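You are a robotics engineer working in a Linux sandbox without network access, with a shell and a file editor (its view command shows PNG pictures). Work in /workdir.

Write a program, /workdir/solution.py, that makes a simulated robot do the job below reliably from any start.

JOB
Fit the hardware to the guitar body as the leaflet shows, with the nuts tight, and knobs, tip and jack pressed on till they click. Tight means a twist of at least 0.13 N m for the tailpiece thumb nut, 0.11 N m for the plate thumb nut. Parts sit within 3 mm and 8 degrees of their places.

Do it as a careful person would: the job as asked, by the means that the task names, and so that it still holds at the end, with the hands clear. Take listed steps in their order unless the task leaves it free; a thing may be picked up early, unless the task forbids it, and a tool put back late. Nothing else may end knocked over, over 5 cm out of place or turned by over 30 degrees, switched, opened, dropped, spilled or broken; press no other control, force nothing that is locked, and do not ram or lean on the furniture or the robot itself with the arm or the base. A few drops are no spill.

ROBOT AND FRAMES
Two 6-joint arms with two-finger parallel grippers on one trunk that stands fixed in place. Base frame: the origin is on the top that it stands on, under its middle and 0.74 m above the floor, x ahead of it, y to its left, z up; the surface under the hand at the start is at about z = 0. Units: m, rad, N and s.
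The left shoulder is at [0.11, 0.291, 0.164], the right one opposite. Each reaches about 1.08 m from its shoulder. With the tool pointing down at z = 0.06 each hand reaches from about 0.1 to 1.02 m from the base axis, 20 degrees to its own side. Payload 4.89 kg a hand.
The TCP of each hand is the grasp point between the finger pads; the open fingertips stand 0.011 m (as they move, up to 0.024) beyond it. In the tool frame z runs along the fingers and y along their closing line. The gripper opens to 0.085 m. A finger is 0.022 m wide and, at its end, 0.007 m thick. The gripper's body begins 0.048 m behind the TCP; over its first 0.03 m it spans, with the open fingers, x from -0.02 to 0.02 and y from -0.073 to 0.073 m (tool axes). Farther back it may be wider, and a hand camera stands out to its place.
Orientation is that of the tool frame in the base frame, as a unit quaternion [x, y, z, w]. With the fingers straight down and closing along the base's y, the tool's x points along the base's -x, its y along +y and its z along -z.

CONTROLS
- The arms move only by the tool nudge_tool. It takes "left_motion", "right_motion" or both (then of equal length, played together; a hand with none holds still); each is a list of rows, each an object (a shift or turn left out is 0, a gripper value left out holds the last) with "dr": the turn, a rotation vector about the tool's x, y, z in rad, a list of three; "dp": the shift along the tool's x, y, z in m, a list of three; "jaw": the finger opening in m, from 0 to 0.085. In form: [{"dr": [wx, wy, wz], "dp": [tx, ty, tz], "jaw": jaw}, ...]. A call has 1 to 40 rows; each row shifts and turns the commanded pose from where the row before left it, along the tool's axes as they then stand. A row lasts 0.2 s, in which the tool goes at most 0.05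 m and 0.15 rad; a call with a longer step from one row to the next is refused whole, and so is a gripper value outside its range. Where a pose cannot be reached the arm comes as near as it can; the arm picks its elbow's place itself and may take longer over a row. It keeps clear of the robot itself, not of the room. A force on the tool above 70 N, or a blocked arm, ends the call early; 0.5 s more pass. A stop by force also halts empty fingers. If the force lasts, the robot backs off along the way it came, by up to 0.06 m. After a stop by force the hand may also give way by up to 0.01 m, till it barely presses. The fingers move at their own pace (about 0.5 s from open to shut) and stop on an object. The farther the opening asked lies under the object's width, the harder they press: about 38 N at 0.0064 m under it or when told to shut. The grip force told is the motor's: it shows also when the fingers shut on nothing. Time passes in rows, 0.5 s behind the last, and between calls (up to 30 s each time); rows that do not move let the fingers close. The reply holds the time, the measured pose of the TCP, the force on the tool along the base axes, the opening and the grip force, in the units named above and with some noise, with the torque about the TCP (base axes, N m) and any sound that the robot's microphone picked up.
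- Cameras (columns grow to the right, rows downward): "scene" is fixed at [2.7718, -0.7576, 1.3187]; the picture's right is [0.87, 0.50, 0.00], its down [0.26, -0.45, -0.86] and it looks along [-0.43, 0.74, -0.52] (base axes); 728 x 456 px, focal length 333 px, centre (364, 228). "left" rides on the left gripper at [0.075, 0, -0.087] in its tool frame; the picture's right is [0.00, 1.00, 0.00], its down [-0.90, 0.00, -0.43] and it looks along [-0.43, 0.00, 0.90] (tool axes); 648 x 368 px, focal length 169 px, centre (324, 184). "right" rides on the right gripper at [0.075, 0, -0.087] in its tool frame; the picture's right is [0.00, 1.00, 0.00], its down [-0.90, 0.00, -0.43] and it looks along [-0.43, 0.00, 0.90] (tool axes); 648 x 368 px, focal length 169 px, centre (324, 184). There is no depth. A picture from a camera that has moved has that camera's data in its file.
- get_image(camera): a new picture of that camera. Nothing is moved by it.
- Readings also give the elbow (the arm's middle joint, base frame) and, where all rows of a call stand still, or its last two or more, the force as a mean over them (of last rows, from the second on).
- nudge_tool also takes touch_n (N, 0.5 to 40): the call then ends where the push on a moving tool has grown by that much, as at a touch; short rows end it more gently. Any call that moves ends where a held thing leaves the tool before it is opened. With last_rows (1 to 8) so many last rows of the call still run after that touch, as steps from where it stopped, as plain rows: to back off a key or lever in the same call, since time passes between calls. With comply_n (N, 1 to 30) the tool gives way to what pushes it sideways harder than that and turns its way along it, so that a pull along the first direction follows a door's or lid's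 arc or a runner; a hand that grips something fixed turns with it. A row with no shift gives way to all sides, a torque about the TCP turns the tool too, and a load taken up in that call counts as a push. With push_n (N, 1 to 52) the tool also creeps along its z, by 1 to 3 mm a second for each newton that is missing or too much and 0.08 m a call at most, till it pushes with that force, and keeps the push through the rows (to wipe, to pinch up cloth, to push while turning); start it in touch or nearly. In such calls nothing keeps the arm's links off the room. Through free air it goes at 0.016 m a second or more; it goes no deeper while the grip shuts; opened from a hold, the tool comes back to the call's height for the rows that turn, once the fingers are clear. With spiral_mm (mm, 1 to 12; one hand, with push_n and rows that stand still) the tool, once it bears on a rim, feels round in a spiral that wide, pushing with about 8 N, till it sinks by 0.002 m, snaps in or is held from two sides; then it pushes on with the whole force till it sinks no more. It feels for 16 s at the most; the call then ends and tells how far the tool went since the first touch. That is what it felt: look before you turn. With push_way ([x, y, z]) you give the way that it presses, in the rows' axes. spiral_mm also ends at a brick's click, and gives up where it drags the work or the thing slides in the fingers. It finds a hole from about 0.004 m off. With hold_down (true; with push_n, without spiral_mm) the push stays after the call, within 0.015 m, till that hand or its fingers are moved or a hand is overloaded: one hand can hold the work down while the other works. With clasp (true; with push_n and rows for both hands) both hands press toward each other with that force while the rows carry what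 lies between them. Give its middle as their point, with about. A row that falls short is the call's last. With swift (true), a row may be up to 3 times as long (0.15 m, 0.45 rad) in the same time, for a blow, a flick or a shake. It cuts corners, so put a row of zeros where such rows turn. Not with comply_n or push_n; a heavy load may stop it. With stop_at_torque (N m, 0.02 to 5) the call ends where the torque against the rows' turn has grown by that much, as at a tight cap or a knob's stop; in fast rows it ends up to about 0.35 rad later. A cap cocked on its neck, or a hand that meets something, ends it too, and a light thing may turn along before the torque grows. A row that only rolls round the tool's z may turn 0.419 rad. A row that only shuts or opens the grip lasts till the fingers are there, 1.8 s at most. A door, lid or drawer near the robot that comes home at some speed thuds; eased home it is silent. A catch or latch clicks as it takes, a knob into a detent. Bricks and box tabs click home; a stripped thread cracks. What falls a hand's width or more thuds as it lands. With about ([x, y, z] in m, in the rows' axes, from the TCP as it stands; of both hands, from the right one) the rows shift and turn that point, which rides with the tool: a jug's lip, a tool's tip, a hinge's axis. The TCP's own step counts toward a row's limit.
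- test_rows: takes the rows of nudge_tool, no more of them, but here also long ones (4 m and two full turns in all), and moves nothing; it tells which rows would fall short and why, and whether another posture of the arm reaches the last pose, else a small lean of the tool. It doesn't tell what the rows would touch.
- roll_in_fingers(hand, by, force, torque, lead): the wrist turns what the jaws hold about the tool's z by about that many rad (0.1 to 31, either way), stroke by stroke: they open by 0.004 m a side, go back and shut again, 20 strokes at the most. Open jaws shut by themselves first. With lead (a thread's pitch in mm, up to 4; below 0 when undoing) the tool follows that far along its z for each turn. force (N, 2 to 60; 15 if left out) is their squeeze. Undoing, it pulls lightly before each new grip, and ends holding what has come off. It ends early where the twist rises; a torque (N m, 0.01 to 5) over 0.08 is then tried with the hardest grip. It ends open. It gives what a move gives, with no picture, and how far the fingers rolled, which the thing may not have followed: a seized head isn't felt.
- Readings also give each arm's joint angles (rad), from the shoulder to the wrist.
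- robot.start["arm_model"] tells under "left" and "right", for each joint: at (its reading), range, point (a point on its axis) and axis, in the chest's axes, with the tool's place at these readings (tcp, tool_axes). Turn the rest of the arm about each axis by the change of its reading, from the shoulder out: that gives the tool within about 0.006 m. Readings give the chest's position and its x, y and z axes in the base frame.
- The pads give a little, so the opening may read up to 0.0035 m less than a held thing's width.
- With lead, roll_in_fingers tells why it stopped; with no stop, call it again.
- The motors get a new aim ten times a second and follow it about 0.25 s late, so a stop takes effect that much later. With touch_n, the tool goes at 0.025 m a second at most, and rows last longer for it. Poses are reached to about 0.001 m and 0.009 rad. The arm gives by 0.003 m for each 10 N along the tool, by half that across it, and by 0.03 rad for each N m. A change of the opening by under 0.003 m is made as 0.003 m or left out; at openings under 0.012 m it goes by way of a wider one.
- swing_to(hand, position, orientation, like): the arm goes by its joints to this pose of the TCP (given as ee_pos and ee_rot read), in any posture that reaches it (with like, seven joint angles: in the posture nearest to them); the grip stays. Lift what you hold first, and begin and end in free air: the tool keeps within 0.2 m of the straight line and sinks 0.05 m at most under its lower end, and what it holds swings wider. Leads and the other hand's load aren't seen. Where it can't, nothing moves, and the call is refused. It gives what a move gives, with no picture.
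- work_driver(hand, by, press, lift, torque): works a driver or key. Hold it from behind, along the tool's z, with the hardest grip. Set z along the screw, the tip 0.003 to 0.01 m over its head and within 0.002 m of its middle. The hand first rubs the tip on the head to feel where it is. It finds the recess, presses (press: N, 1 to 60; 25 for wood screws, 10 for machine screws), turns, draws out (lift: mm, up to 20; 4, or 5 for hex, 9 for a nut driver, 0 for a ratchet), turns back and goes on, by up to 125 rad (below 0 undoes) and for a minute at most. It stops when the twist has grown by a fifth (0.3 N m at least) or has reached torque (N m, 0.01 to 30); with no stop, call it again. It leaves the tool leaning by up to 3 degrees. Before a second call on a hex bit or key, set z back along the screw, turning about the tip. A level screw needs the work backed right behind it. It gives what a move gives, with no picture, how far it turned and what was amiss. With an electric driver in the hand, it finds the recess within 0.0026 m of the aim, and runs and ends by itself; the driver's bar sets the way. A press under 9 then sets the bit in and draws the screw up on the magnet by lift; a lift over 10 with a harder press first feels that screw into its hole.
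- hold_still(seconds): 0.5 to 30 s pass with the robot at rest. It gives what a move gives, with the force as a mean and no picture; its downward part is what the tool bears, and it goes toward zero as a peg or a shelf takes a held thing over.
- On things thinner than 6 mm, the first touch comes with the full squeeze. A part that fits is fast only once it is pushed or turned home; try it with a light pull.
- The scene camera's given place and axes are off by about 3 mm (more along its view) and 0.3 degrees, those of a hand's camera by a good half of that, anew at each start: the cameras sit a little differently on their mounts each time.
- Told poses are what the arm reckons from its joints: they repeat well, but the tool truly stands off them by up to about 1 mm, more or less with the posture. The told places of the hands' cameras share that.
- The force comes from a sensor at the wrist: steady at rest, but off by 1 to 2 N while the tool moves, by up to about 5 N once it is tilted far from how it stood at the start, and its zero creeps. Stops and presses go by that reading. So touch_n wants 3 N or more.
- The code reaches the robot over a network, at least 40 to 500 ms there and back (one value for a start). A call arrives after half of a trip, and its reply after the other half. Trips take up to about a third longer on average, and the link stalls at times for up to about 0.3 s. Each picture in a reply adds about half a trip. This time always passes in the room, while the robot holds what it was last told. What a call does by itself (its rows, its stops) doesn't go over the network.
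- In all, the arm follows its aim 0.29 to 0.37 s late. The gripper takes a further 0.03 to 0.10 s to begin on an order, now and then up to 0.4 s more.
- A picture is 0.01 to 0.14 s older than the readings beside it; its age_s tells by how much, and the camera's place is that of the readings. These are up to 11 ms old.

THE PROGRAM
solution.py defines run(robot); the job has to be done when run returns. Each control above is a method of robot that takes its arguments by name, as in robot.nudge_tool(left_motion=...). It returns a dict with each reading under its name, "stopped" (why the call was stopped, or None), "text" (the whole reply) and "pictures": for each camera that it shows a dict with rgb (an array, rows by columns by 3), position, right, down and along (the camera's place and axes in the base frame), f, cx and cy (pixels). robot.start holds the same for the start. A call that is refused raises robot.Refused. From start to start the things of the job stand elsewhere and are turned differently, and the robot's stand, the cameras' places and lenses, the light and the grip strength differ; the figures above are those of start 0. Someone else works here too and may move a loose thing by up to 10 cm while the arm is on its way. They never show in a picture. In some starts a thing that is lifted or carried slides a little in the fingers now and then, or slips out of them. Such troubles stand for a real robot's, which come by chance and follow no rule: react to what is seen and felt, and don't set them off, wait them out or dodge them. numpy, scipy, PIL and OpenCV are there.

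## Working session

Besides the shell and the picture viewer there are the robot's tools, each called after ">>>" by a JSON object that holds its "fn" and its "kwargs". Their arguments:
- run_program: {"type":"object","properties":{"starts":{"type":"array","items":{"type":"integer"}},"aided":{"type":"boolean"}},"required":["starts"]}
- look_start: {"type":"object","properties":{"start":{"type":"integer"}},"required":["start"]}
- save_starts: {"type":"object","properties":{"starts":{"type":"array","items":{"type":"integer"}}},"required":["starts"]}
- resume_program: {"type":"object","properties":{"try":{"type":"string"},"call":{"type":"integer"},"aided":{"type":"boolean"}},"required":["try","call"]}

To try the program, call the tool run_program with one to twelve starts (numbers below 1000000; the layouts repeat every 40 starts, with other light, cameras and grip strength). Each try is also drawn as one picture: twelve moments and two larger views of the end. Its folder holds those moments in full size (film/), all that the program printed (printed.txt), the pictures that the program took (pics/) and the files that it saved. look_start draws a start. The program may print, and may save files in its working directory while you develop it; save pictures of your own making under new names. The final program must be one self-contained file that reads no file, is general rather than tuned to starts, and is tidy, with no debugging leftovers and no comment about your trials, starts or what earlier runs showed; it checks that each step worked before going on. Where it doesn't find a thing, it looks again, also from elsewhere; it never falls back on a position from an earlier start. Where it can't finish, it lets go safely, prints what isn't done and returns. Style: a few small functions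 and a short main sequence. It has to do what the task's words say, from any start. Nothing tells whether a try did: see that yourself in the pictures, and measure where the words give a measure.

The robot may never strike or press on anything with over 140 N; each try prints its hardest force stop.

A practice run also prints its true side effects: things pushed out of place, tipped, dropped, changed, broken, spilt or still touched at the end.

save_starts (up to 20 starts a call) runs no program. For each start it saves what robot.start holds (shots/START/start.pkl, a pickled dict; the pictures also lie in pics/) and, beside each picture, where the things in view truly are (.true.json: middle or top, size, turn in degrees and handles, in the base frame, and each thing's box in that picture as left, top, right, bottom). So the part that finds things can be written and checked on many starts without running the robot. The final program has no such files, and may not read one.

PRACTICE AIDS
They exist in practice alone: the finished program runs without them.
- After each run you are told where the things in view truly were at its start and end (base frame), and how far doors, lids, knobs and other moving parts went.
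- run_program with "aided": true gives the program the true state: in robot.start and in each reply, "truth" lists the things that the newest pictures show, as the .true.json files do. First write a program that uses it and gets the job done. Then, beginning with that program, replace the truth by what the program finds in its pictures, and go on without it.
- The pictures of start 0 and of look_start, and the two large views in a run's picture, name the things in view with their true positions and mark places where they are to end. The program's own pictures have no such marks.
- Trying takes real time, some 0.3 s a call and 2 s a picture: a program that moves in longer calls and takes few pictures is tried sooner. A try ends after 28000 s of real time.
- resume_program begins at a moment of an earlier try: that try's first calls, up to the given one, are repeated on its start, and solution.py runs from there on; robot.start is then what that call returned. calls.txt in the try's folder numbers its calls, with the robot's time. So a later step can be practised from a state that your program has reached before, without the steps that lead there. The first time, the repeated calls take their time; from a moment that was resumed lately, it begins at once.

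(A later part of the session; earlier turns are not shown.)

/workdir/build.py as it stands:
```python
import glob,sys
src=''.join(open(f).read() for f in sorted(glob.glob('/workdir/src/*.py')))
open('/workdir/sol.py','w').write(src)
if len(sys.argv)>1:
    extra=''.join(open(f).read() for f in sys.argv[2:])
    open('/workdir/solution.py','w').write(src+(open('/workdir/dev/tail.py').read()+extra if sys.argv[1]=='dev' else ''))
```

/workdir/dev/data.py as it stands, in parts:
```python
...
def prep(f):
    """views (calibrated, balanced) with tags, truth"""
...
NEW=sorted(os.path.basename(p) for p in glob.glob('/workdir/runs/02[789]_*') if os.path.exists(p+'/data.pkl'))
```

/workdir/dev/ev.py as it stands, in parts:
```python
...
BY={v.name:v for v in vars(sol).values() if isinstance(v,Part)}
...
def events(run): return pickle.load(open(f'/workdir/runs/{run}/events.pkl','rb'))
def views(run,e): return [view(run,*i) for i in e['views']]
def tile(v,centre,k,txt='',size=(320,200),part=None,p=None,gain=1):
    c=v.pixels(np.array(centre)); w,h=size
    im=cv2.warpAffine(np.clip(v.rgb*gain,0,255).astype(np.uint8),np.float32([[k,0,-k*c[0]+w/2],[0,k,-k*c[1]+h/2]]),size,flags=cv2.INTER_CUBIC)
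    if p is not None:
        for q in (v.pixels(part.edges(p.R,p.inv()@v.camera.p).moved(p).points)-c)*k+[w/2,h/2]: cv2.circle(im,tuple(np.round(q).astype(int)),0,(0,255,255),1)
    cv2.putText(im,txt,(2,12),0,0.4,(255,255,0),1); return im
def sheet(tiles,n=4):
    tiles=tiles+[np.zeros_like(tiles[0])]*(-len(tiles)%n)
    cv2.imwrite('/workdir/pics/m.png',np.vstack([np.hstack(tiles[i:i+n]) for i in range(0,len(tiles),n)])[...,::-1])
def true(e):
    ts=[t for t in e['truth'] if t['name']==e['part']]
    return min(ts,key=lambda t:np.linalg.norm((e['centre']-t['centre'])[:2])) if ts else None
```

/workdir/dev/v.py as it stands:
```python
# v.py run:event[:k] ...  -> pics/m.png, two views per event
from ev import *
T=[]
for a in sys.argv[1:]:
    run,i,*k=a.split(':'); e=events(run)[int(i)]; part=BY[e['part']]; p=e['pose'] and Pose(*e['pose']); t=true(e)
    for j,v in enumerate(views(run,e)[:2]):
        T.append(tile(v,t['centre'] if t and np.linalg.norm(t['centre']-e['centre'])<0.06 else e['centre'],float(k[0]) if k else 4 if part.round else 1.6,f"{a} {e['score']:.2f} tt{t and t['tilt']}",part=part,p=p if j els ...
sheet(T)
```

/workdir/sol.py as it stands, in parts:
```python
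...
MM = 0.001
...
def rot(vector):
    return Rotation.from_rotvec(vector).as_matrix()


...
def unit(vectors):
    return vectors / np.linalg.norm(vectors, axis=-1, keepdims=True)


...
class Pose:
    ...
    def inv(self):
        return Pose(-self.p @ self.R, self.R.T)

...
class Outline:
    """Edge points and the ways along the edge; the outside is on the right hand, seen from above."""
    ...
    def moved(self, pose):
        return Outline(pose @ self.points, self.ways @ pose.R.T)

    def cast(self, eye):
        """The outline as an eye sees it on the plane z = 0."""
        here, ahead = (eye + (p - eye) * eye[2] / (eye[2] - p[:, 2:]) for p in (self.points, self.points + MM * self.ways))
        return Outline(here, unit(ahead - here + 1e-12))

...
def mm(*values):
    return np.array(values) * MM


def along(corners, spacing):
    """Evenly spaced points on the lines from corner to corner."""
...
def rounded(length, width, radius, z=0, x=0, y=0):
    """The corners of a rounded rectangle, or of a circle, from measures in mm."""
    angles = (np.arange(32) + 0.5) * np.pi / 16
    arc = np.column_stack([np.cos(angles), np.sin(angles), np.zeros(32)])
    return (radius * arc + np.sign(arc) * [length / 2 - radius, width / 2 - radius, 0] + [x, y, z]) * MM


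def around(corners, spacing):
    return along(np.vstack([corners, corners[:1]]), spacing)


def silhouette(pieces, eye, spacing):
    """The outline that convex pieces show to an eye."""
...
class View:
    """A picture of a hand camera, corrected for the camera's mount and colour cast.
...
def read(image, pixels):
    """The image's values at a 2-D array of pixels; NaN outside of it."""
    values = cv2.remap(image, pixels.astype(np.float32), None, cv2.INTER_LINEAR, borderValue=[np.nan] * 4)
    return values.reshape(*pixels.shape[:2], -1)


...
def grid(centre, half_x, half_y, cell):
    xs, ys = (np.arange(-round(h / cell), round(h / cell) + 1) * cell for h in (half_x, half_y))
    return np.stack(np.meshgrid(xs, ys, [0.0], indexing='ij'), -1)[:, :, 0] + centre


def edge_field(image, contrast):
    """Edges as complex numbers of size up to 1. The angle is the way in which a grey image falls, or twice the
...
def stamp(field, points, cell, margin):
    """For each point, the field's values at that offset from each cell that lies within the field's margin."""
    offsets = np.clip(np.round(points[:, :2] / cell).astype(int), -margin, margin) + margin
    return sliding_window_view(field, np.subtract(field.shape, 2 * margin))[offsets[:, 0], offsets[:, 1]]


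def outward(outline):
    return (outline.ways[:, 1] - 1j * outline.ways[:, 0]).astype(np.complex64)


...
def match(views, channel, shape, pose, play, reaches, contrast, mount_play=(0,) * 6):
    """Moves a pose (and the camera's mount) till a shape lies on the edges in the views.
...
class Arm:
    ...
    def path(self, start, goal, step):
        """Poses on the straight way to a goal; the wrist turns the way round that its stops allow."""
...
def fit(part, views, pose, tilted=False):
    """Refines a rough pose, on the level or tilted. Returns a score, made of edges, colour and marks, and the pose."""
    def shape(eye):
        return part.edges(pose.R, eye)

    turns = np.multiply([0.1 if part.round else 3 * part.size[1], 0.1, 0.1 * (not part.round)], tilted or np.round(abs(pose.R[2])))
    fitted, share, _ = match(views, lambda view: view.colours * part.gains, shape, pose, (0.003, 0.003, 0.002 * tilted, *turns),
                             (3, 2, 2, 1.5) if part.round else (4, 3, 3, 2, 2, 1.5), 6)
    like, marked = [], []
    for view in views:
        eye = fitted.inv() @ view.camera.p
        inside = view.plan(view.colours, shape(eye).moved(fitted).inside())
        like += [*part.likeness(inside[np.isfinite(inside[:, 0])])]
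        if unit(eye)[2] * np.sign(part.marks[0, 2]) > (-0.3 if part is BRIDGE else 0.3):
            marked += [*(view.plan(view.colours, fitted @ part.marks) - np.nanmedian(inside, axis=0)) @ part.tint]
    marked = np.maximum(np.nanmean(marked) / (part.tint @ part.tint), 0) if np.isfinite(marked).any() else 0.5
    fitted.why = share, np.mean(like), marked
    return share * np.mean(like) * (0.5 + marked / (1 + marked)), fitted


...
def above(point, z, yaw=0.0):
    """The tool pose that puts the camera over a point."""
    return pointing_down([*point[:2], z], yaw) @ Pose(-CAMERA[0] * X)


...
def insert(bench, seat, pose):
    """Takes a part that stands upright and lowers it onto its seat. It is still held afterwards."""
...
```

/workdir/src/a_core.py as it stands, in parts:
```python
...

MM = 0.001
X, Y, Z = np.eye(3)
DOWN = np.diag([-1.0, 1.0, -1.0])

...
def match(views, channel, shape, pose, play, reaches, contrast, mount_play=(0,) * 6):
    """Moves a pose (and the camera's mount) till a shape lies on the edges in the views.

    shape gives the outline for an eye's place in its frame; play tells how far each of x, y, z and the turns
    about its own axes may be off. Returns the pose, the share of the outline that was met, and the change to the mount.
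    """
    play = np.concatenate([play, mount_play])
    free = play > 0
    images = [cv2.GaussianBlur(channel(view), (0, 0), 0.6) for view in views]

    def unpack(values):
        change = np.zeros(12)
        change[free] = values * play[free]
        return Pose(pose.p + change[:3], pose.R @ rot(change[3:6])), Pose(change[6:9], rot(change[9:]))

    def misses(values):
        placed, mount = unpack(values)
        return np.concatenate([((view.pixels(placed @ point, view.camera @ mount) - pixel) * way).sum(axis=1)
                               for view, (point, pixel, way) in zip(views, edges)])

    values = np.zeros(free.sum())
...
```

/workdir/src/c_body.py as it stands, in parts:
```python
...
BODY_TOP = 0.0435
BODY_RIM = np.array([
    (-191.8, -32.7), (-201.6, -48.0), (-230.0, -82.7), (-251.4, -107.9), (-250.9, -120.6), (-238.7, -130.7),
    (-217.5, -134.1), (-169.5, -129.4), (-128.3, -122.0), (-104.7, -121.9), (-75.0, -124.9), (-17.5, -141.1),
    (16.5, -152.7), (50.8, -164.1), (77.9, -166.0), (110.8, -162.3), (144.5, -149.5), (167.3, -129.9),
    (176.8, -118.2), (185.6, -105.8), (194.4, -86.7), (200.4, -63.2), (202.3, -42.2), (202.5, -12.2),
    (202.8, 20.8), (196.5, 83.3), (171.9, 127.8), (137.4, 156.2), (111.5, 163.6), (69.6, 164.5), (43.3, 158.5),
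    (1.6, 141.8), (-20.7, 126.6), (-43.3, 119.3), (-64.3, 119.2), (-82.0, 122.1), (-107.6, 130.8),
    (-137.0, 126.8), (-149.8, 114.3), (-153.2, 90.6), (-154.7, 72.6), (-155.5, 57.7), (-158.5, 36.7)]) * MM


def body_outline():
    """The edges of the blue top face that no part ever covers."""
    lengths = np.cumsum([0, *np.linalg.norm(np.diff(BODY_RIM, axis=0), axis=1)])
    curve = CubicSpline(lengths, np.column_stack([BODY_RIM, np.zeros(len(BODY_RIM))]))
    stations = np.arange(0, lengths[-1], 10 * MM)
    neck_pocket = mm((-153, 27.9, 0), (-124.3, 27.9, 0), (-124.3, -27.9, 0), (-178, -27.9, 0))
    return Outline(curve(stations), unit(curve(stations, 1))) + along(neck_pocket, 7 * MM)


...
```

View /workdir/pics/m.png

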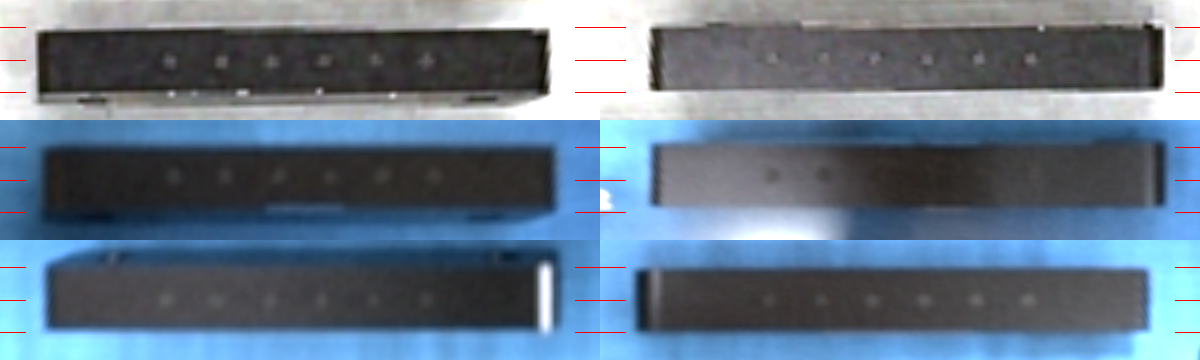

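```bash
cd /workdir && cp -r src src_028
python3 - <<'E'
s=open('src/c_body.py').read()
a=s.index("def body_outline"); b=s.index("SLIDE =")
s=s[:a]+'''NECK_POCKET = mm((-153, 27.9, 0), (-124.3, 27.9, 0), (-124.3, -27.9, 0), (-178, -27.9, 0))
CAVITIES = {'cream pickup': rounded(36.1, 87, 0.1, x=-86), 'black pickup': rounded(36.1, 87, 0.1),
            'control plate': rounded(115.5, 24.5, 0.1, x=76.1, y=96.9), 'barrel jack': rounded(13.6, 13.6, 6.8, x=151.1, y=-75.2)}
CAVITY_FLOOR = BODY_TOP - 0.0156
POSTS = [(46, -37, 21), (46, 37, 21), (96, -41, 25), (96, 41, 25), (0, 97, 11), (152, 97, 11)]
SHAFTS = [(u, 97, 18) for u in (28, 56, 88, 120)]


def body_outline(fitted):
    """The edges of the blue top face that the fitted parts leave bare."""
    lengths = np.cumsum([0, *np.linalg.norm(np.diff(BODY_RIM, axis=0), axis=1)])
    curve = CubicSpline(lengths, np.column_stack([BODY_RIM, np.zeros(len(BODY_RIM))]))
    stations = np.arange(0, lengths[-1], 10 * MM)
    return sum((-around(corners, 6 * MM) for name, corners in CAVITIES.items() if name not in [seat.part.name for seat in fitted]),
               Outline(curve(stations), unit(curve(stations, 1))) + along(NECK_POCKET, 7 * MM))


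def body_relief(fitted):
    """The height of the body with the fitted parts, for each square millimetre of its frame."""
    shapes = [(BODY_RIM, BODY_TOP)] + [(corners, CAVITY_FLOOR) for corners in (NECK_POCKET, *CAVITIES.values())]
    solids = [seat.home_pose @ piece for seat in fitted for piece in seat.part.pieces]
    solids += [rounded(6, 6, 3, z, u, v) for u, v, z in POSTS + SHAFTS * any(seat.part is PLATE for seat in fitted)]
    shapes += sorted(((cv2.convexHull(np.float32(solid[:, :2]))[:, 0], BODY_TOP + solid[:, 2].max()) for solid in solids),
                     key=lambda shape: shape[1])
    relief = np.zeros((600, 600))
    for corners, height in shapes:
        cv2.fillPoly(relief, [np.int32(np.round(corners[:, 1::-1] / MM + 300))], height)
    return relief


'''+s[b:]
s=s.replace("(-158.5, 36.7)]) * MM\n\n\nNECK","(-158.5, 36.7)]) * MM\nNECK")
open('src/c_body.py','w').write(s)
E
cat > src/d_parts.py <<'E'


# ---------------------------------------------------------------- the parts

BOARD_TOP = 0.009


def slab(length, width, radius, low, high, x=0, y=0):
    return np.vstack([rounded(length, width, radius, z, x, y) for z in (low, high)])


def drum(diameter, low, high, bevel=0):
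    return np.vstack([slab(diameter, diameter, diameter / 2, low, high - bevel),
                      rounded(diameter - 2 * bevel, diameter - 2 * bevel, diameter / 2 - bevel, high)])


class Part:
    """A kind of part. Its frame lies in its middle, with x along it and z up as it is fitted.

    pieces are convex; depth is how far the fingers reach down its sides; colour and spread are in the units of
    View.colours; marks are places (x, z) on its top or bottom that differ from the rest of it by about tint, and so
    tell which way round it lies, unless it is reversible; gains tell what brightness, redness and yellowness count
    for in its edges.
    """

    def __init__(self, name, pieces, depth, colour, spread, marks, tint=(-0.3, 0, 0), gains=(100, 170, 170), reversible=False):
        self.name, self.pieces, self.depth, self.reversible = name, pieces, depth * MM, reversible
        self.colour, self.spread, self.tint, self.gains = np.float32([colour, spread, tint, gains])
        self.marks = np.insert(mm(*marks), 1, 0, axis=1)
        self.corners = np.vstack(pieces)
        self.size, self.top = np.ptp(self.corners, axis=0), self.corners[:, 2].max()
        self.round = self.size[0] < 0.03
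        self.cell = max(self.size[0] / 40, 1.25 * MM)

    def under(self, turn):
        """How far its lowest point lies under its middle."""
        return -(self.corners @ turn[2]).min()

    def foot(self, pose):
        return pose.p[2] - self.under(pose.R)

    def rests(self):
        """The ways in which it can lie, each with the turns about the vertical that look different."""
        yaws = np.arange(0, np.pi, 3.6 * self.cell / self.size.max())
        if self.round:
            rests = [(np.eye(3), [0]), (rot((1.31 if self is JACK else np.pi / 2) * Y), [*yaws, *yaws + np.pi]), (rot(np.pi * X), [0])]
        else:
            rests = [(rot(lean * X), yaws) for lean in (0, np.pi / 2, np.pi)]
        return rests[:3 - self.reversible]

    def rim(self, turn):
        """The edges of the face that is up."""
        return silhouette(self.pieces, 0.25 * np.round(turn[2]), 1.3 * self.cell)

    def edges(self, turn, eye):
        """The edges that show best: the rim, but the silhouette of what is black or curved."""
        if self.colour[0] > BLACK and (abs(turn[2, 2]) > 0.7 or not self.round):
            return self.rim(turn)
        return silhouette(self.pieces, eye, 1.3 * self.cell)

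    def likeness(self, seen):
        return np.float32(np.nan_to_num(1 / (1 + (((seen - self.colour) / self.spread) ** 4).sum(axis=-1))))


BLACK = -0.9
PICKUP, POLES = [slab(86, 35, 5, -14, 14)], [(x, 14) for x in np.linspace(-23, 23, 6)]
FRAME = ([np.vstack([rounded(101, 7, 1, 4, y=21.5 * s), rounded(101, 5, 1, -4, y=22.5 * s)]) for s in (-1, 1)]
         + [np.vstack([rounded(7, 50, 1, 4, x=47 * s), rounded(5, 50, 1, -4, x=48 * s)]) for s in (-1, 1)])
STEEL = (-0.25, 0.05, 0.06), (0.9, 0.16, 0.22)
CREAM_PICKUP = Part('cream pickup', PICKUP, 10, (0.3, 0.06, 0.11), (0.5, 0.12, 0.13), POLES, (-0.15, 0, 0))
BLACK_PICKUP = Part('black pickup', PICKUP, 10, (-1.0, 0, 0), (0.9, 0.15, 0.15), POLES, (0.15, 0, 0))
RING = Part('pickup ring', FRAME, 6.5, (0.45, 0.02, -0.01), (0.5, 0.1, 0.1), [(-25, 4), (0, 4), (25, 4)], reversible=True)
COLLAR = Part('bridge collar', [drum(15, -4, 4, 0.7)], 6.5, (-0.2, 0.23, 0.7), (0.9, 0.14, 0.35), [(0, 4)])
TAILPIECE = Part('tailpiece', [slab(106, 18, 5, -6.5, 6.5)], 11, (-1.15, -0.02, -0.02), (0.85, 0.15, 0.15), [(-41, 6.5), (41, 6.5)],
                 reversible=True)
BRIDGE = Part('guitar bridge', [slab(92, 14, 3, -7, 4), slab(60, 7, 0.5, 4, 7)], 12, (-0.35, 0.08, 0.3), (0.9, 0.17, 0.45),
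              [(x, 5.5) for x in np.linspace(-25, 25, 6)], (0, 0, 0.3))
TAIL_NUT = Part('tailpiece thumb nut', [drum(18.6, -5.5, 5.5, 1.3)], 7, *STEEL, [(0, 5.5)])
JACK = Part('barrel jack', [drum(20.7, 2, 10.5, 0.6), drum(13, -10, 2)], 8, *STEEL, [(0, 10.5)])
PLATE = Part('control plate', [slab(174, 34, 11, -4, -1.3), slab(112, 22, 8, -15, -4)], 5.7, (0.3, 0.03, 0), (0.5, 0.1, 0.12),
             [(23, 0.1), (-9, 0.1)])
PLATE_NUT = Part('plate thumb nut', [drum(16, -5, 5, 1.3)], 6.5, (-1.4, 0.02, -0.02), (0.85, 0.2, 0.2), [(0, 5)])
TIP = Part('switch tip', [drum(11.5, -8.2, 8.2, 2.5)], 12, (-0.7, 1.05, -0.02), (0.8, 0.5, 0.22), [(0, -8.2)])
KNOB = Part('guitar knob', [drum(20, -8.5, 8.5, 2.4)], 12, (-0.3, 0.46, 0.9), (0.7, 0.2, 0.45), [(0, -8.5)], gains=(130, 60, 60))


def mosaic(part, views, places):
    """The edges and the part's colour at some places, summed over the views, and their weight: steep views count most."""
    edges, like, total = 0, 0, 0
    for view in views:
        plan = view.plan(view.colours, places)
        weight = np.float32(unit(view.camera.p - places)[..., 2] ** 6 * np.isfinite(plan[..., 0]))
        edges, like, total = edges + weight * edge_field(plan * part.gains, 3), like + weight * part.likeness(plan), total + weight
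    return edges, like, total


def rate(outline, yaw, edges, like, cell, margin):
    """For each cell, how well edges run along each of the four sides of an outline, and how right the colour inside is."""
    sides = np.round((np.angle(outward(outline)) - yaw) / (np.pi / 2)) % 4 == np.arange(4)[:, None]
    weights = np.complex64(sides / np.maximum(sides.sum(axis=1, keepdims=True), 1) * outward(outline).conj() ** 2)
    return np.vstack([np.tensordot(weights, stamp(edges, outline.points, cell, margin), 1).real,
                      stamp(like, outline.inside()[::2], cell, margin).mean(axis=0, keepdims=True)])


def spot(part, views, centre, half, floors):
    """Scores and rough poses of what looks like the part round a centre, the best first.

    In a small field each view is held against the outline that it would show, in a wide one all against that from above.
    """
    groups = [([view], view.camera.p) for view in views] if max(half) < 0.05 else [(views, None)]
    cell, margin = part.cell, int(0.65 * np.linalg.norm(part.size) / part.cell)
    found = []
    for (rest, yaws), floor in product(part.rests(), floors):
        middle = np.array([*centre[:2], floor + part.under(rest)])
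        rim = (part.edges(rest, 0.25 * rest[2]).points @ rest[2]).mean() * Z
        places = grid(middle + rim, *np.add(half, margin * cell), cell)
        layers = [mosaic(part, group, places) for group, _ in groups]
        total, scores = 0.05 + sum(layer[2] for layer in layers), []
        for yaw in yaws:
            turn, rates = rot(yaw * Z) @ rest, 0
            for (edges, like, _), (_, eye) in zip(layers, groups):
                eye = 0.25 * Z if eye is None else eye - middle
                outline = part.edges(turn, eye @ turn).moved(Pose(-rim, turn)).cast(eye - rim)
                rates = rates + rate(outline, yaw, edges / total, like / total, cell, margin)
            scores.append(np.prod(np.maximum(rates[:4], 0.03), axis=0) ** 0.25 * rates[4])
        best, turn = np.max(scores, axis=0), np.argmax(scores, axis=0)
        found += [(best[i, j], Pose(places[i + margin, j + margin] - rim, rot(yaws[turn[i, j]] * Z) @ rest))
                  for i, j in np.argwhere((best > 0.1) & (best == cv2.dilate(best, np.ones((11, 11)))))]
    return sorted(found, key=lambda entry: -entry[0])


def fit(part, views, pose, tilted=False):
    """Refines a rough pose, on the level or tilted. Returns a score, made of edges, colour and marks, and the pose."""
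    def shape(eye):
        return part.edges(pose.R, eye)

    turns = np.multiply([0.1 if part.round else 3 * part.size[1], 0.1, 0.1 * (not part.round)], tilted or np.round(abs(pose.R[2])))
    fitted, share, _ = match(views, lambda view: view.colours * part.gains, shape, pose, (0.003, 0.003, 0.002 * tilted, *turns),
                             (3, 2, 2, 1.5) if part.round else (4, 3, 3, 2, 2, 1.5), 6)
    like, marked = [], []
    for view in views:
        eye = fitted.inv() @ view.camera.p
        inside = view.plan(view.colours, (shape(eye) if part.round else part.rim(pose.R)).moved(fitted).inside())
        like += [*part.likeness(inside[np.isfinite(inside[:, 0])])]
        if unit(eye)[2] * np.sign(part.marks[0, 2]) > (-0.3 if part is BRIDGE else 0.3):
            marked += [*(view.plan(view.colours, fitted @ part.marks) - np.nanmedian(inside, axis=0)) @ part.tint]
    marked = np.maximum(np.nanmean(marked) / (part.tint @ part.tint), 0) if np.isfinite(marked).any() else 0.5
    fitted.why = share, np.mean(like), marked
    return np.nan_to_num(share * np.mean(like) * (0.5 + marked / (1 + marked))), fitted


def recognise(part, views, centre, floors):
    """Scores and poses that a part may have near a centre, in views from close by; the best first."""
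    found = spot(part, views, centre, [0.02 if part.round else 0.03] * 2, floors)
    rough = [pose for up in (1, 0, -1) for pose in [pose for _, pose in found if round(pose.R[2, 2]) == up][:4]]
    rough += [Pose(pose.p, rot(np.pi * Z) @ pose.R) for pose in rough if part is PLATE or round(pose.R[2, 2]) == 0]
    results = [fit(part, views, pose) for pose in rough]
    rough = [pose for pose in rough if not part.round or round(pose.R[2, 2]) == 0]
    for _, pose in [] if part.round else sorted(results, key=lambda result: -result[0])[:3]:
        rough += [Pose(pose.p, rot(lean * pose.R[:, 0]) @ pose.R) for lean in (-0.5, -0.25, 0.25, 0.5)]
        rough += [Pose(pose.p, rot(lean * np.cross(Z, pose.R[:, 0])) @ pose.R) for lean in (-0.45, -0.22, 0.22, 0.45)]
    for score, pose in (fit(part, views, pose, tilted=True) for pose in rough):
        afloat = part.foot(pose) - np.clip(part.foot(pose), min(floors), max(floors))
        results.append((0.9 * score / (1 + (afloat / 0.005) ** 2), pose))
    return sorted(results, key=lambda result: -result[0])
E
python3 build.py && cat > dev/e5.py <<'E'
# close-fit evaluation over 027 data and the events of later runs
from ev import *
import time
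def cases(names):
    from data import prep,NEW
    for f in NEW:
        d=prep(f); vs=[v for v in d['views'] if v.tag.startswith('close')]
        for a,b in zip(vs[::2],vs[1::2]):
            part=BY[a.tag[6:]]
            if part not in names: continue
            mid=(a.camera.p+b.camera.p)/2
            ts=[t for v in (a,b) for t in v.truth if t['name']==part.name] or d['truth'][part.name]
            t=min(ts,key=lambda t:np.linalg.norm((mid-t['centre'])[:2]))
            if np.linalg.norm((mid-t['centre'])[:2])<0.03: yield f[4:],part,[a,b]+[v for v in d['views'] if v.tag=='more '+part.name][:2],np.array(t['centre'])+[0.003,-0.002,0],(0,0.009),ts
    for run in sorted(os.path.basename(os.path.dirname(r)) for r in glob.glob('/workdir/runs/*/events.pkl')):
        if RUNS and not any(run.startswith(r) for r in RUNS): continue
        for i,e in enumerate(events(run)):
            t=true(e)
            if BY[e['part']] in names and t and np.abs((e['centre']-t['centre'])[:2]).max()<0.025:
                yield f'{run}:{i}',BY[e['part']],views(run,e),e['centre'],e['floors'],[t for t in e['truth'] if t['name']==e['part']]
RUNS=os.environ.get('RUNS','').split()
if __name__=='__main__':
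    exec(os.environ.get('X',''),vars(sol))
    names=[getattr(sol,a) for a in sys.argv[1:]]; res={}; T=[]
    for tag,part,vs,c,floors,ts in cases(names):
        t0=time.process_time(); r=sol.recognise(part,vs,c,floors)
        if not r: print(tag,'NONE'); continue
        sc,p=r[0]; t=min(ts,key=lambda t:np.linalg.norm(p.p-t['centre'])); e=(p.p-t['centre'])*1e3
        tilt=np.degrees(np.arccos(np.clip(p.R[2,2],-1,1))); tt=t['tilt']; tt=min(tt,180-tt) if part.reversible else tt
        other=max([s for s,q in r if q.R[:,2]@p.R[:,2]<0.7],default=0)
        res.setdefault(part.name,[]).append([e[2],tilt-tt,*p.why,sc,time.process_time()-t0])
        if np.abs(e).max()>4 or abs(tilt-tt)>6 or sc<0.45:
            print(tag,part.name,e.round(1),'tilt',round(tilt),tt,np.round(p.why,2),'score %.2f/%.2f'%(sc,other))
            T+=[tile(v,p.p,3 if part.round else 1.2 if part is not PLATE else 0.7,tag[-10:],(213,140),part,p) for v in vs[:2]]
    for k,r in res.items():
        r=np.array(r); print(f'{k:20s}',len(r),'z,tilt,share,like,mark,score,cpu med',np.median(r,0).round(2),'sd',r.std(0)[:2].round(2),'min',r[:,2:6].min(0).round(2))
    if T: sheet(T[:36],6)
E
cd dev && sed -i 's/^ALL=.*/ALL=body_outline([])/' data.py && export OMP_NUM_THREADS=1 && (python3 e5.py BLACK_PICKUP TAILPIECE > /tmp/a.txt 2>&1 & X='BLACK=-2' python3 e5.py BLACK_PICKUP TAILPIECE > /tmp/b.txt 2>&1; wait; cat /tmp/a.txt; echo; cat /tmp/b.txt)
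```

```text
start30 black pickup [ 3.  -0.  -3.2] tilt 7 0 [0.63 0.98 2.88] score 0.69/0.47
start38 tailpiece [-0.1 -0.4 -3.1] tilt 13 0 [0.76 0.98 4.25] score 0.87/0.49
start39 black pickup [ 3.   0.3 -1.8] tilt 16 0 [0.72 0.95 3.27] score 0.78/0.43
start5 black pickup [ 1.2  0.1 -2.2] tilt 10 0 [0.71 0.94 3.51] score 0.77/0.50
start5 tailpiece [ 4.7  0.  -1.8] tilt 11 0 [0.7  0.94 1.2 ] score 0.62/0.48
028_start33:2 black pickup [ 0.7  0.  -5.3] tilt 5 0 [0.62 0.97 2.59] score 0.65/0.45
028_start33:3 black pickup [-2.1  1.7 -2.6] tilt 7 0 [0.74 0.98 2.47] score 0.78/0.54
028_start33:10 tailpiece [ 2.2 -0.2  6.5] tilt 0 90 [0.61 0.8  2.48] score 0.59/0.50
028_start33:13 tailpiece [ 0.   0.9 -1.7] tilt 10 0 [0.71 0.95 3.83] score 0.79/0.47
028_start5:2 black pickup [ 3.  -1.2 -4.2] tilt 1 0 [0.65 0.97 3.56] score 0.72/0.47
028_start5:11 tailpiece [ 3.9  1.5 -3. ] tilt 10 0 [0.71 0.94 1.05] score 0.60/0.50
black pickup         29 z,tilt,share,like,mark,score,cpu med [-2.28  2.3   0.68  0.98  3.26  0.77  0.98] sd [1.39 3.46] min [0.52 0.88 2.46 0.63]
tailpiece            18 z,tilt,share,like,mark,score,cpu med [-1.1   0.    0.74  0.95  3.41  0.88  0.68] sd [ 2.12 21.79] min [0.61 0.8  0.5  0.47]

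start38 tailpiece [ 0.1 -0.6 -3.3] tilt 13 0 [0.99 0.98 4.2 ] score 1.15/0.37
start5 black pickup [ 2.7 -0.9 -4.1] tilt 2 0 [0.85 0.98 3.54] score 0.96/0.63
start5 tailpiece [ 4.5  0.4 -1.7] tilt 11 0 [0.89 0.94 1.12] score 0.78/0.39
028_start33:2 black pickup [ 3.   1.3 -2.5] tilt 17 0 [0.71 0.88 2.87] score 0.69/0.47
028_start33:13 tailpiece [-0.1  0.9 -2. ] tilt 9 0 [0.95 0.95 3.83] score 1.05/0.38
028_start5:11 tailpiece [ 2.5  0.2 -3.2] tilt 9 0 [0.86 0.94 1.08] score 0.74/0.40
black pickup         29 z,tilt,share,like,mark,score,cpu med [-2.45  1.22  0.88  0.99  3.28  0.96  0.91] sd [1.34 3.25] min [0.71 0.88 2.58 0.69]
tailpiece            18 z,tilt,share,like,mark,score,cpu med [-0.5   0.    0.94  0.95  3.36  1.12  0.63] sd [1.04 4.46] min [0.8  0.85 0.5  0.56]
```

```bash
cd /workdir && python3 - <<'E'
s=open('src/d_parts.py').read()
s=s.replace('''        """The edges that show best: the rim, but the silhouette of what is black or curved."""
        if self.colour[0] > BLACK and (abs(turn[2, 2]) > 0.7 or not self.round):
            return self.rim(turn)
        return silhouette(self.pieces, eye, 1.3 * self.cell)
''','''        """The edges that show best: the rim, but the silhouette of a round part that lies or is black."""
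        if self.round and (abs(turn[2, 2]) < 0.7 or self.colour[0] < BLACK):
            return silhouette(self.pieces, eye, 1.3 * self.cell)
        return self.rim(turn)
''')
s=s.replace("(shape(eye) if part.round else part.rim(pose.R)).moved","shape(eye).moved")
s=s.replace("results.append((0.9 * score /","results.append(((0.9 if abs(pose.R[2, 0]) > 0.07 else 0.72) * score /")
open('src/d_parts.py','w').write(s)
E
python3 build.py; cd dev; export OMP_NUM_THREADS=1; (python3 e5.py RING PLATE BRIDGE > /tmp/a.txt 2>&1 & python3 e5.py BLACK_PICKUP TAILPIECE CREAM_PICKUP PLATE_NUT > /tmp/b.txt 2>&1;  X='BLACK=-2' python3 e5.py PLATE_NUT >> /tmp/b.txt 2>&1; wait; cat /tmp/a.txt; echo; cat /tmp/b.txt)
```

```text
028_start0:13 pickup ring [ 5.2 -2.  -0.5] tilt 90 90 [0.52 0.76 0.5 ] score 0.33/0.32
028_start10:13 pickup ring [-2.8  0.4  0. ] tilt 0 0 [0.45 0.9  0.  ] score 0.21/0.17
028_start10:14 pickup ring [-0.8 -0.6  3.8] tilt 2 0 [0.54 0.88 0.59] score 0.23/0.10
028_start10:15 pickup ring [-2.5  0.4 -1.5] tilt 6 0 [0.46 0.89 0.75] score 0.34/0.11
028_start10:16 pickup ring [-1.2  0.1  3.5] tilt 3 0 [0.5  0.91 0.49] score 0.25/0.22
028_start10:18 pickup ring [-2.7 -1.6  0. ] tilt 0 0 [0.41 0.91 0.72] score 0.34/0.10
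028_start10:19 pickup ring [-1.9 -1.1 -7.4] tilt 7 19 [0.47 0.91 1.99] score 0.45/0.27
028_start33:6 pickup ring [-0.4  0.8 -5.3] tilt 4 0 [0.82 0.91 3.23] score 0.85/0.14
pickup ring          71 z,tilt,share,like,mark,score,cpu med [0.   0.   0.74 0.98 2.54 0.73 2.24] sd [1.41 1.76] min [0.41 0.76 0.   0.21]
guitar bridge        23 z,tilt,share,like,mark,score,cpu med [-0.01 -0.    0.7   0.88  1.98  0.65  1.34] sd [0.78 0.25] min [0.48 0.78 0.84 0.45]
control plate        11 z,tilt,share,like,mark,score,cpu med [0.   0.   0.76 0.97 2.98 0.81 1.26] sd [0.21 1.39] min [0.59 0.83 2.29 0.61]

start38 tailpiece [ 0.1 -0.6 -3.3] tilt 13 0 [0.99 0.98 4.2 ] score 0.92/0.37
start5 black pickup [ 2.7 -0.9 -4.1] tilt 2 0 [0.85 0.98 3.54] score 0.77/0.50
cream pickup         24 z,tilt,share,like,mark,score,cpu med [0.   0.   0.71 0.97 2.66 0.76 0.95] sd [1.14 1.02] min [0.54 0.75 1.52 0.65]
black pickup         29 z,tilt,share,like,mark,score,cpu med [-0.5   0.    0.82  0.98  3.39  0.81  0.91] sd [1.56 1.48] min [0.53 0.86 2.58 0.58]
tailpiece            18 z,tilt,share,like,mark,score,cpu med [-0.5   0.    0.94  0.94  3.36  1.09  0.64] sd [0.68 3.09] min [0.72 0.85 0.5  0.56]
plate thumb nut      22 z,tilt,share,like,mark,score,cpu med [-0.    0.    0.77  0.65  3.7   0.64  0.16] sd [0. 0.] min [0.63 0.56 3.11 0.5 ]
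plate thumb nut      22 z,tilt,share,like,mark,score,cpu med [-0.    0.    0.65  0.89  3.95  0.73  0.16] sd [0. 0.] min [0.53 0.73 3.35 0.59]
```

```bash
cd /workdir && python3 - <<'E'
s=open('src/d_parts.py').read()
s=s.replace('''    def rim(self, turn):
        """The edges of the face that is up."""
        return silhouette(self.pieces, 0.25 * np.round(turn[2]), 1.3 * self.cell)

''','')
s=s.replace('''        """The edges that show best: the rim, but the silhouette of a round part that lies or is black."""
        if self.round and (abs(turn[2, 2]) < 0.7 or self.colour[0] < BLACK):
            return silhouette(self.pieces, eye, 1.3 * self.cell)
        return self.rim(turn)
''','''        """The edges that show best: the rim of the face that is up, but the silhouette of a round part that lies."""
        if not (self.round and abs(turn[2, 2]) < 0.7 or self in SIL):
            eye = 0.25 * np.round(turn[2])
        return silhouette(self.pieces, eye, 1.3 * self.cell)
''').replace("BLACK = -0.9","SIL=[]")
open('src/d_parts.py','w').write(s)
E
python3 build.py; cd dev; export OMP_NUM_THREADS=1; (X='SIL=[RING]; RING.pieces=[slab(101,7,1,-4,4,y=y) for y in (-21.5,21.5)]+[slab(7,50,1,-4,4,x=x) for x in (-47,47)]' python3 e5.py RING > /tmp/a.txt 2>&1 & X='SIL=[CREAM_PICKUP,BRIDGE,PLATE]' python3 e5.py CREAM_PICKUP BRIDGE PLATE > /tmp/b.txt 2>&1;  wait; cat /tmp/a.txt; echo; cat /tmp/b.txt); python3 v.py 028_start10:11:2.6 028_start10:14:2 028_start0:6:2.6 028_start0:13:2
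```

```text
start10 pickup ring [-1.9 -0.3  5.5] tilt 4 0 [0.71 0.88 2.8 ] score 0.44/0.18
start10 pickup ring [-1.4 -0.6  2.3] tilt 11 0 [0.56 0.82 2.73] score 0.51/0.19
start12 pickup ring [-0.8  1.8  9. ] tilt 0 0 [0.69 0.94 1.51] score 0.71/0.21
start17 pickup ring [-1.4 -0.6  4.4] tilt 4 0 [0.85 0.91 3.01] score 0.65/0.16
028_start1:6 pickup ring [0.  1.5 4.5] tilt 4 0 [0.74 0.91 3.16] score 0.59/0.12
028_start10:11 pickup ring [-2.  -0.1  3.6] tilt 6 0 [0.6  0.85 2.78] score 0.57/0.16
028_start10:13 pickup ring [-1.  -0.4  0. ] tilt 0 0 [0.54 0.83 0.  ] score 0.22/0.22
028_start10:14 pickup ring [ 6.7 -0.8 12.3] tilt 72 10 [0.51 0.66 2.55] score 0.30/0.29
028_start10:15 pickup ring [-1.7 -0.5 -1.3] tilt 11 0 [0.56 0.77 0.8 ] score 0.32/0.23
028_start10:16 pickup ring [-3.5 -0.6 -4.6] tilt 13 10 [0.51 0.77 0.86] score 0.33/0.16
028_start10:18 pickup ring [-1.6 -0.7  5.2] tilt 8 0 [0.58 0.86 0.95] score 0.35/0.13
pickup ring          71 z,tilt,share,like,mark,score,cpu med [0.   0.   0.75 0.85 2.47 0.68 2.19] sd [2.3  7.61] min [0.51 0.66 0.   0.22]

start10 cream pickup [-5.5 -0.1  6.5] tilt 90 26 [0.64 0.85 0.5 ] score 0.46/0.46
start10 guitar bridge [ 0.5 -3.2  3.5] tilt 7 0 [0.88 0.84 1.96] score 0.77/0.57
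start25 guitar bridge [ 0.2 -2.8 -9. ] tilt 0 11 [0.55 0.87 0.8 ] score 0.45/0.40
start36 guitar bridge [ 1.5  2.4 -0. ] tilt 4 0 [0.68 0.88 2.28] score 0.42/0.34
028_start10:0 cream pickup [-4.  -0.2  3. ] tilt 180 26 [0.64 0.84 0.5 ] score 0.45/0.43
028_start5:14 guitar bridge [ 0.  -1.7 -0.5] tilt 90 90 [0.65 0.51 1.63] score 0.37/0.20
028_start5:15 guitar bridge [-0.3  0.3 -0.5] tilt 90 90 [0.65 0.57 1.38] score 0.40/0.24
028_start5:16 guitar bridge [  1.3   0.9 -16.1] tilt 90 90 [0.61 0.61 1.36] score 0.40/0.22
028_start5:17 guitar bridge [ 0.2 -0.1 -0.5] tilt 90 90 [0.59 0.65 1.48] score 0.42/0.25
028_start5:18 guitar bridge [-0.4 -0.6 -0.5] tilt 90 90 [0.62 0.56 1.62] score 0.39/0.22
028_start5:19 guitar bridge [-0.3  0.1 -0.5] tilt 90 90 [0.65 0.57 1.46] score 0.40/0.20
028_start5:20 guitar bridge [ 0.  -0.8 -0.5] tilt 90 90 [0.55 0.64 1.53] score 0.39/0.24
028_start5:21 guitar bridge [ 0.2 -0.4 -0.5] tilt 90 90 [0.64 0.57 1.57] score 0.40/0.21
cream pickup         24 z,tilt,share,like,mark,score,cpu med [0.   0.   0.86 0.77 1.89 0.73 0.95] sd [ 1.71 32.91] min [0.64 0.63 0.5  0.45]
guitar bridge        23 z,tilt,share,like,mark,score,cpu med [-0.04  0.    0.66  0.85  1.96  0.56  1.27] sd [3.84 3.05] min [0.55 0.51 0.8  0.37]
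control plate        11 z,tilt,share,like,mark,score,cpu med [0.   0.   0.81 0.97 2.96 1.   1.19] sd [0. 0.] min [0.58 0.83 2.28 0.7 ]
```

View /workdir/pics/m.png

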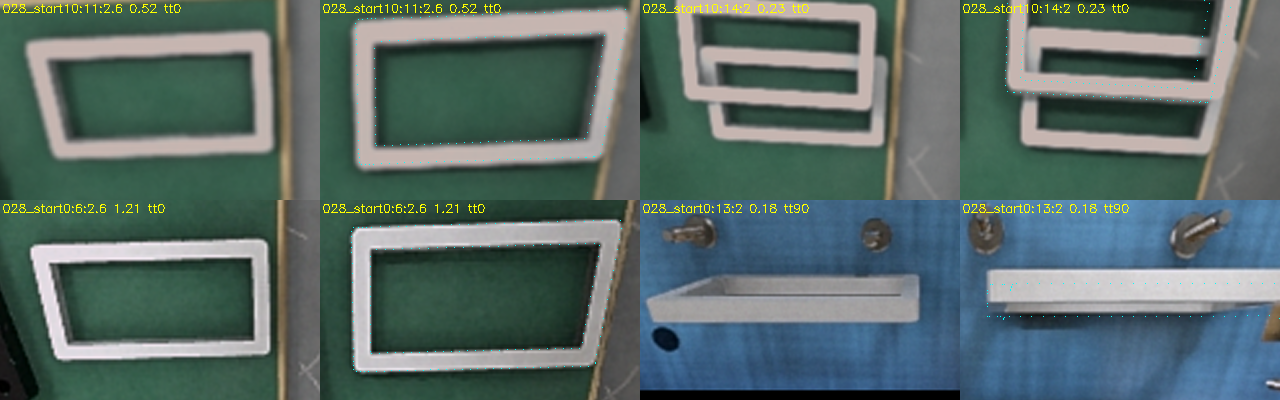

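```bash
cd /workdir && python3 - <<'E'
s=open('src/d_parts.py').read()
s=s.replace("if not (self.round and abs(turn[2, 2]) < 0.7 or self in SIL):","if abs(turn[2, 2]) > 0.7 or not self.round:").replace("SIL=[]\n","")
open('src/d_parts.py','w').write(s)
s=open('src/a_core.py').read()
s=s.replace('''    about its own axes may be off. Returns the pose, the share of the outline that was met, and the change to the mount.
    """
    play = np.concatenate([play, mount_play])
''','''    about its own axes may be off. Blur makes a thing look a little fatter or thinner, which is allowed for.
    Returns the pose, the share of the outline that was met, and the change to the mount.
    """
    play = np.concatenate([play, mount_play, [SWELL]])
''').replace("change = np.zeros(12)","change = np.zeros(13)").replace("rot(change[9:]))","rot(change[9:12]))")
s=s.replace('''for view, (point, pixel, way) in zip(views, edges)])
''','''for view, (point, pixel, way) in zip(views, edges)]) + values[-1] * play[-1]
''').replace("MM = 0.001\n","MM = 0.001\nSWELL=0.2\n")
open('src/a_core.py','w').write(s)
E
python3 build.py; cd dev; export OMP_NUM_THREADS=1; (python3 e5.py RING PLATE BRIDGE > /tmp/a.txt 2>&1 & python3 e5.py BLACK_PICKUP TAILPIECE CREAM_PICKUP PLATE_NUT TAIL_NUT COLLAR JACK TIP KNOB > /tmp/b.txt 2>&1; wait; cat /tmp/a.txt; echo; cat /tmp/b.txt)
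```

```text
start36 guitar bridge [0. 2. 0.] tilt 180 0 [0.65 0.88 0.5 ] score 0.48/0.48
028_start0:13 pickup ring [ 0.4 -3.3 -1.1] tilt 93 90 [0.54 0.88 0.5 ] score 0.35/0.33
028_start10:13 pickup ring [-1.6 -0.4  0. ] tilt 0 0 [0.68 0.92 0.  ] score 0.31/0.19
028_start10:14 pickup ring [-1.7 -0.7  0. ] tilt 0 0 [0.61 0.88 0.46] score 0.43/0.09
pickup ring          71 z,tilt,share,like,mark,score,cpu med [0.   0.   0.9  0.98 2.54 0.96 2.15] sd [0.5  0.47] min [0.54 0.84 0.   0.31]
guitar bridge        23 z,tilt,share,like,mark,score,cpu med [-0.18 -0.    0.73  0.88  1.89  0.64  1.34] sd [ 0.87 36.71] min [0.55 0.78 0.5  0.46]
control plate        11 z,tilt,share,like,mark,score,cpu med [0.   0.   0.94 0.97 2.94 1.17 1.29] sd [0. 0.] min [0.82 0.83 2.3  0.93]

start30 black pickup [ 2.4 -0.6 -2.7] tilt 6 0 [0.8  0.95 2.82] score 0.85/0.54
start36 barrel jack [0.3 0.9 0.4] tilt 75 75 [0.66 0.93 0.2 ] score 0.41/0.34
start5 black pickup [ 2.6 -0.5 -4. ] tilt 5 0 [0.76 0.96 2.98] score 0.82/0.50
028_start1:3 black pickup [ 1.5  1.8 -4.2] tilt 1 0 [0.89 0.99 2.8 ] score 0.78/0.53
028_start33:0 cream pickup [-1.  -0.6 -9. ] tilt 0 0 [0.7  1.   2.96] score 0.87/0.58
cream pickup         24 z,tilt,share,like,mark,score,cpu med [0.   0.   0.7  0.97 2.62 0.8  0.94] sd [2.13 0.91] min [0.54 0.75 1.54 0.66]
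black pickup         29 z,tilt,share,like,mark,score,cpu med [0.   0.   0.84 0.97 3.51 0.89 0.91] sd [1.41 1.52] min [0.65 0.87 2.79 0.78]
tailpiece            18 z,tilt,share,like,mark,score,cpu med [-0.5   0.    0.91  0.94  3.39  1.11  0.61] sd [0.18 0.  ] min [0.8  0.85 0.5  0.58]
bridge collar        29 z,tilt,share,like,mark,score,cpu med [0.   0.   0.76 0.94 5.51 0.92 0.16] sd [0.17 0.  ] min [0.62 0.65 4.15 0.68]
tailpiece thumb nut  22 z,tilt,share,like,mark,score,cpu med [-0.5   0.    0.97  0.97  4.68  1.22  0.16] sd [0. 0.] min [0.75 0.88 3.28 0.99]
barrel jack          11 z,tilt,share,like,mark,score,cpu med [0.44 0.08 0.66 0.89 2.55 0.69 0.71] sd [0.69 0.48] min [0.57 0.81 0.2  0.41]
plate thumb nut      22 z,tilt,share,like,mark,score,cpu med [-0.    0.    0.77  0.89  3.85  0.89  0.15] sd [0. 0.] min [0.69 0.73 3.3  0.74]
guitar knob          28 z,tilt,share,like,mark,score,cpu med [-0.5   0.    0.92  0.89  0.5   0.69  0.18] sd [0. 0.] min [0.82 0.84 0.5  0.61]
switch tip           12 z,tilt,share,like,mark,score,cpu med [-0.28 -0.    0.88  0.82  0.94  0.74  0.27] sd [0.23 0.  ] min [0.68 0.77 0.5  0.52]
```

```bash
cd /workdir/dev; export OMP_NUM_THREADS=1; cat > t9.py <<'E'
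from e5 import *
T=[]
for tag,part,vs,c,floors,ts in cases([BRIDGE,JACK]):
    if part is BRIDGE and tag in ('start36','start25','start10','028_start5:15') or part is JACK and tag in('start36','start5'):
        r=recognise(part,vs,c,floors)
        print(tag,[(round(s,2),round(np.degrees(np.arccos(p.R[2,2]))),np.round(p.why,2).tolist()) for s,p in r[:1]+[x for x in r if x[1].R[:,2]@r[0][1].R[:,2]<0.7][:1]])
        up=[x for x in r if x[1].R[2,2]>0.7 or part is JACK or '028' in tag][0][1]
        T+=[tile(v,up.p,2.6 if part is BRIDGE else 4,tag,(320,150),part,up if j else None) for j,v in enumerate([vs[0],vs[-1]])]
sheet(T)
E
python3 t9.py
```

```text
start10 [(np.float64(0.97), 0, [0.91, 0.92, 1.95]), (np.float64(0.72), 180, [0.94, 0.92, 0.5])]
start25 [(np.float64(0.8), 11, [0.82, 0.92, 2.1]), (np.float64(0.56), 169, [0.82, 0.92, 0.5])]
start36 [(np.float64(0.48), 180, [0.65, 0.88, 0.5]), (np.float64(0.48), 3, [0.77, 0.88, 2.24])]
start36 [(np.float64(0.41), 75, [0.66, 0.93, 0.2]), (np.float64(0.34), 180, [0.43, 0.95, 0.5])]
start5 [(np.float64(0.61), 73, [0.72, 0.88, 2.11]), (np.float64(0.24), 180, [0.35, 0.84, 0.5])]
028_start5:15 [(np.float64(0.53), 90, [0.6, 0.84, 1.18]), (np.float64(0.44), 180, [0.78, 0.68, 0.5])]
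```

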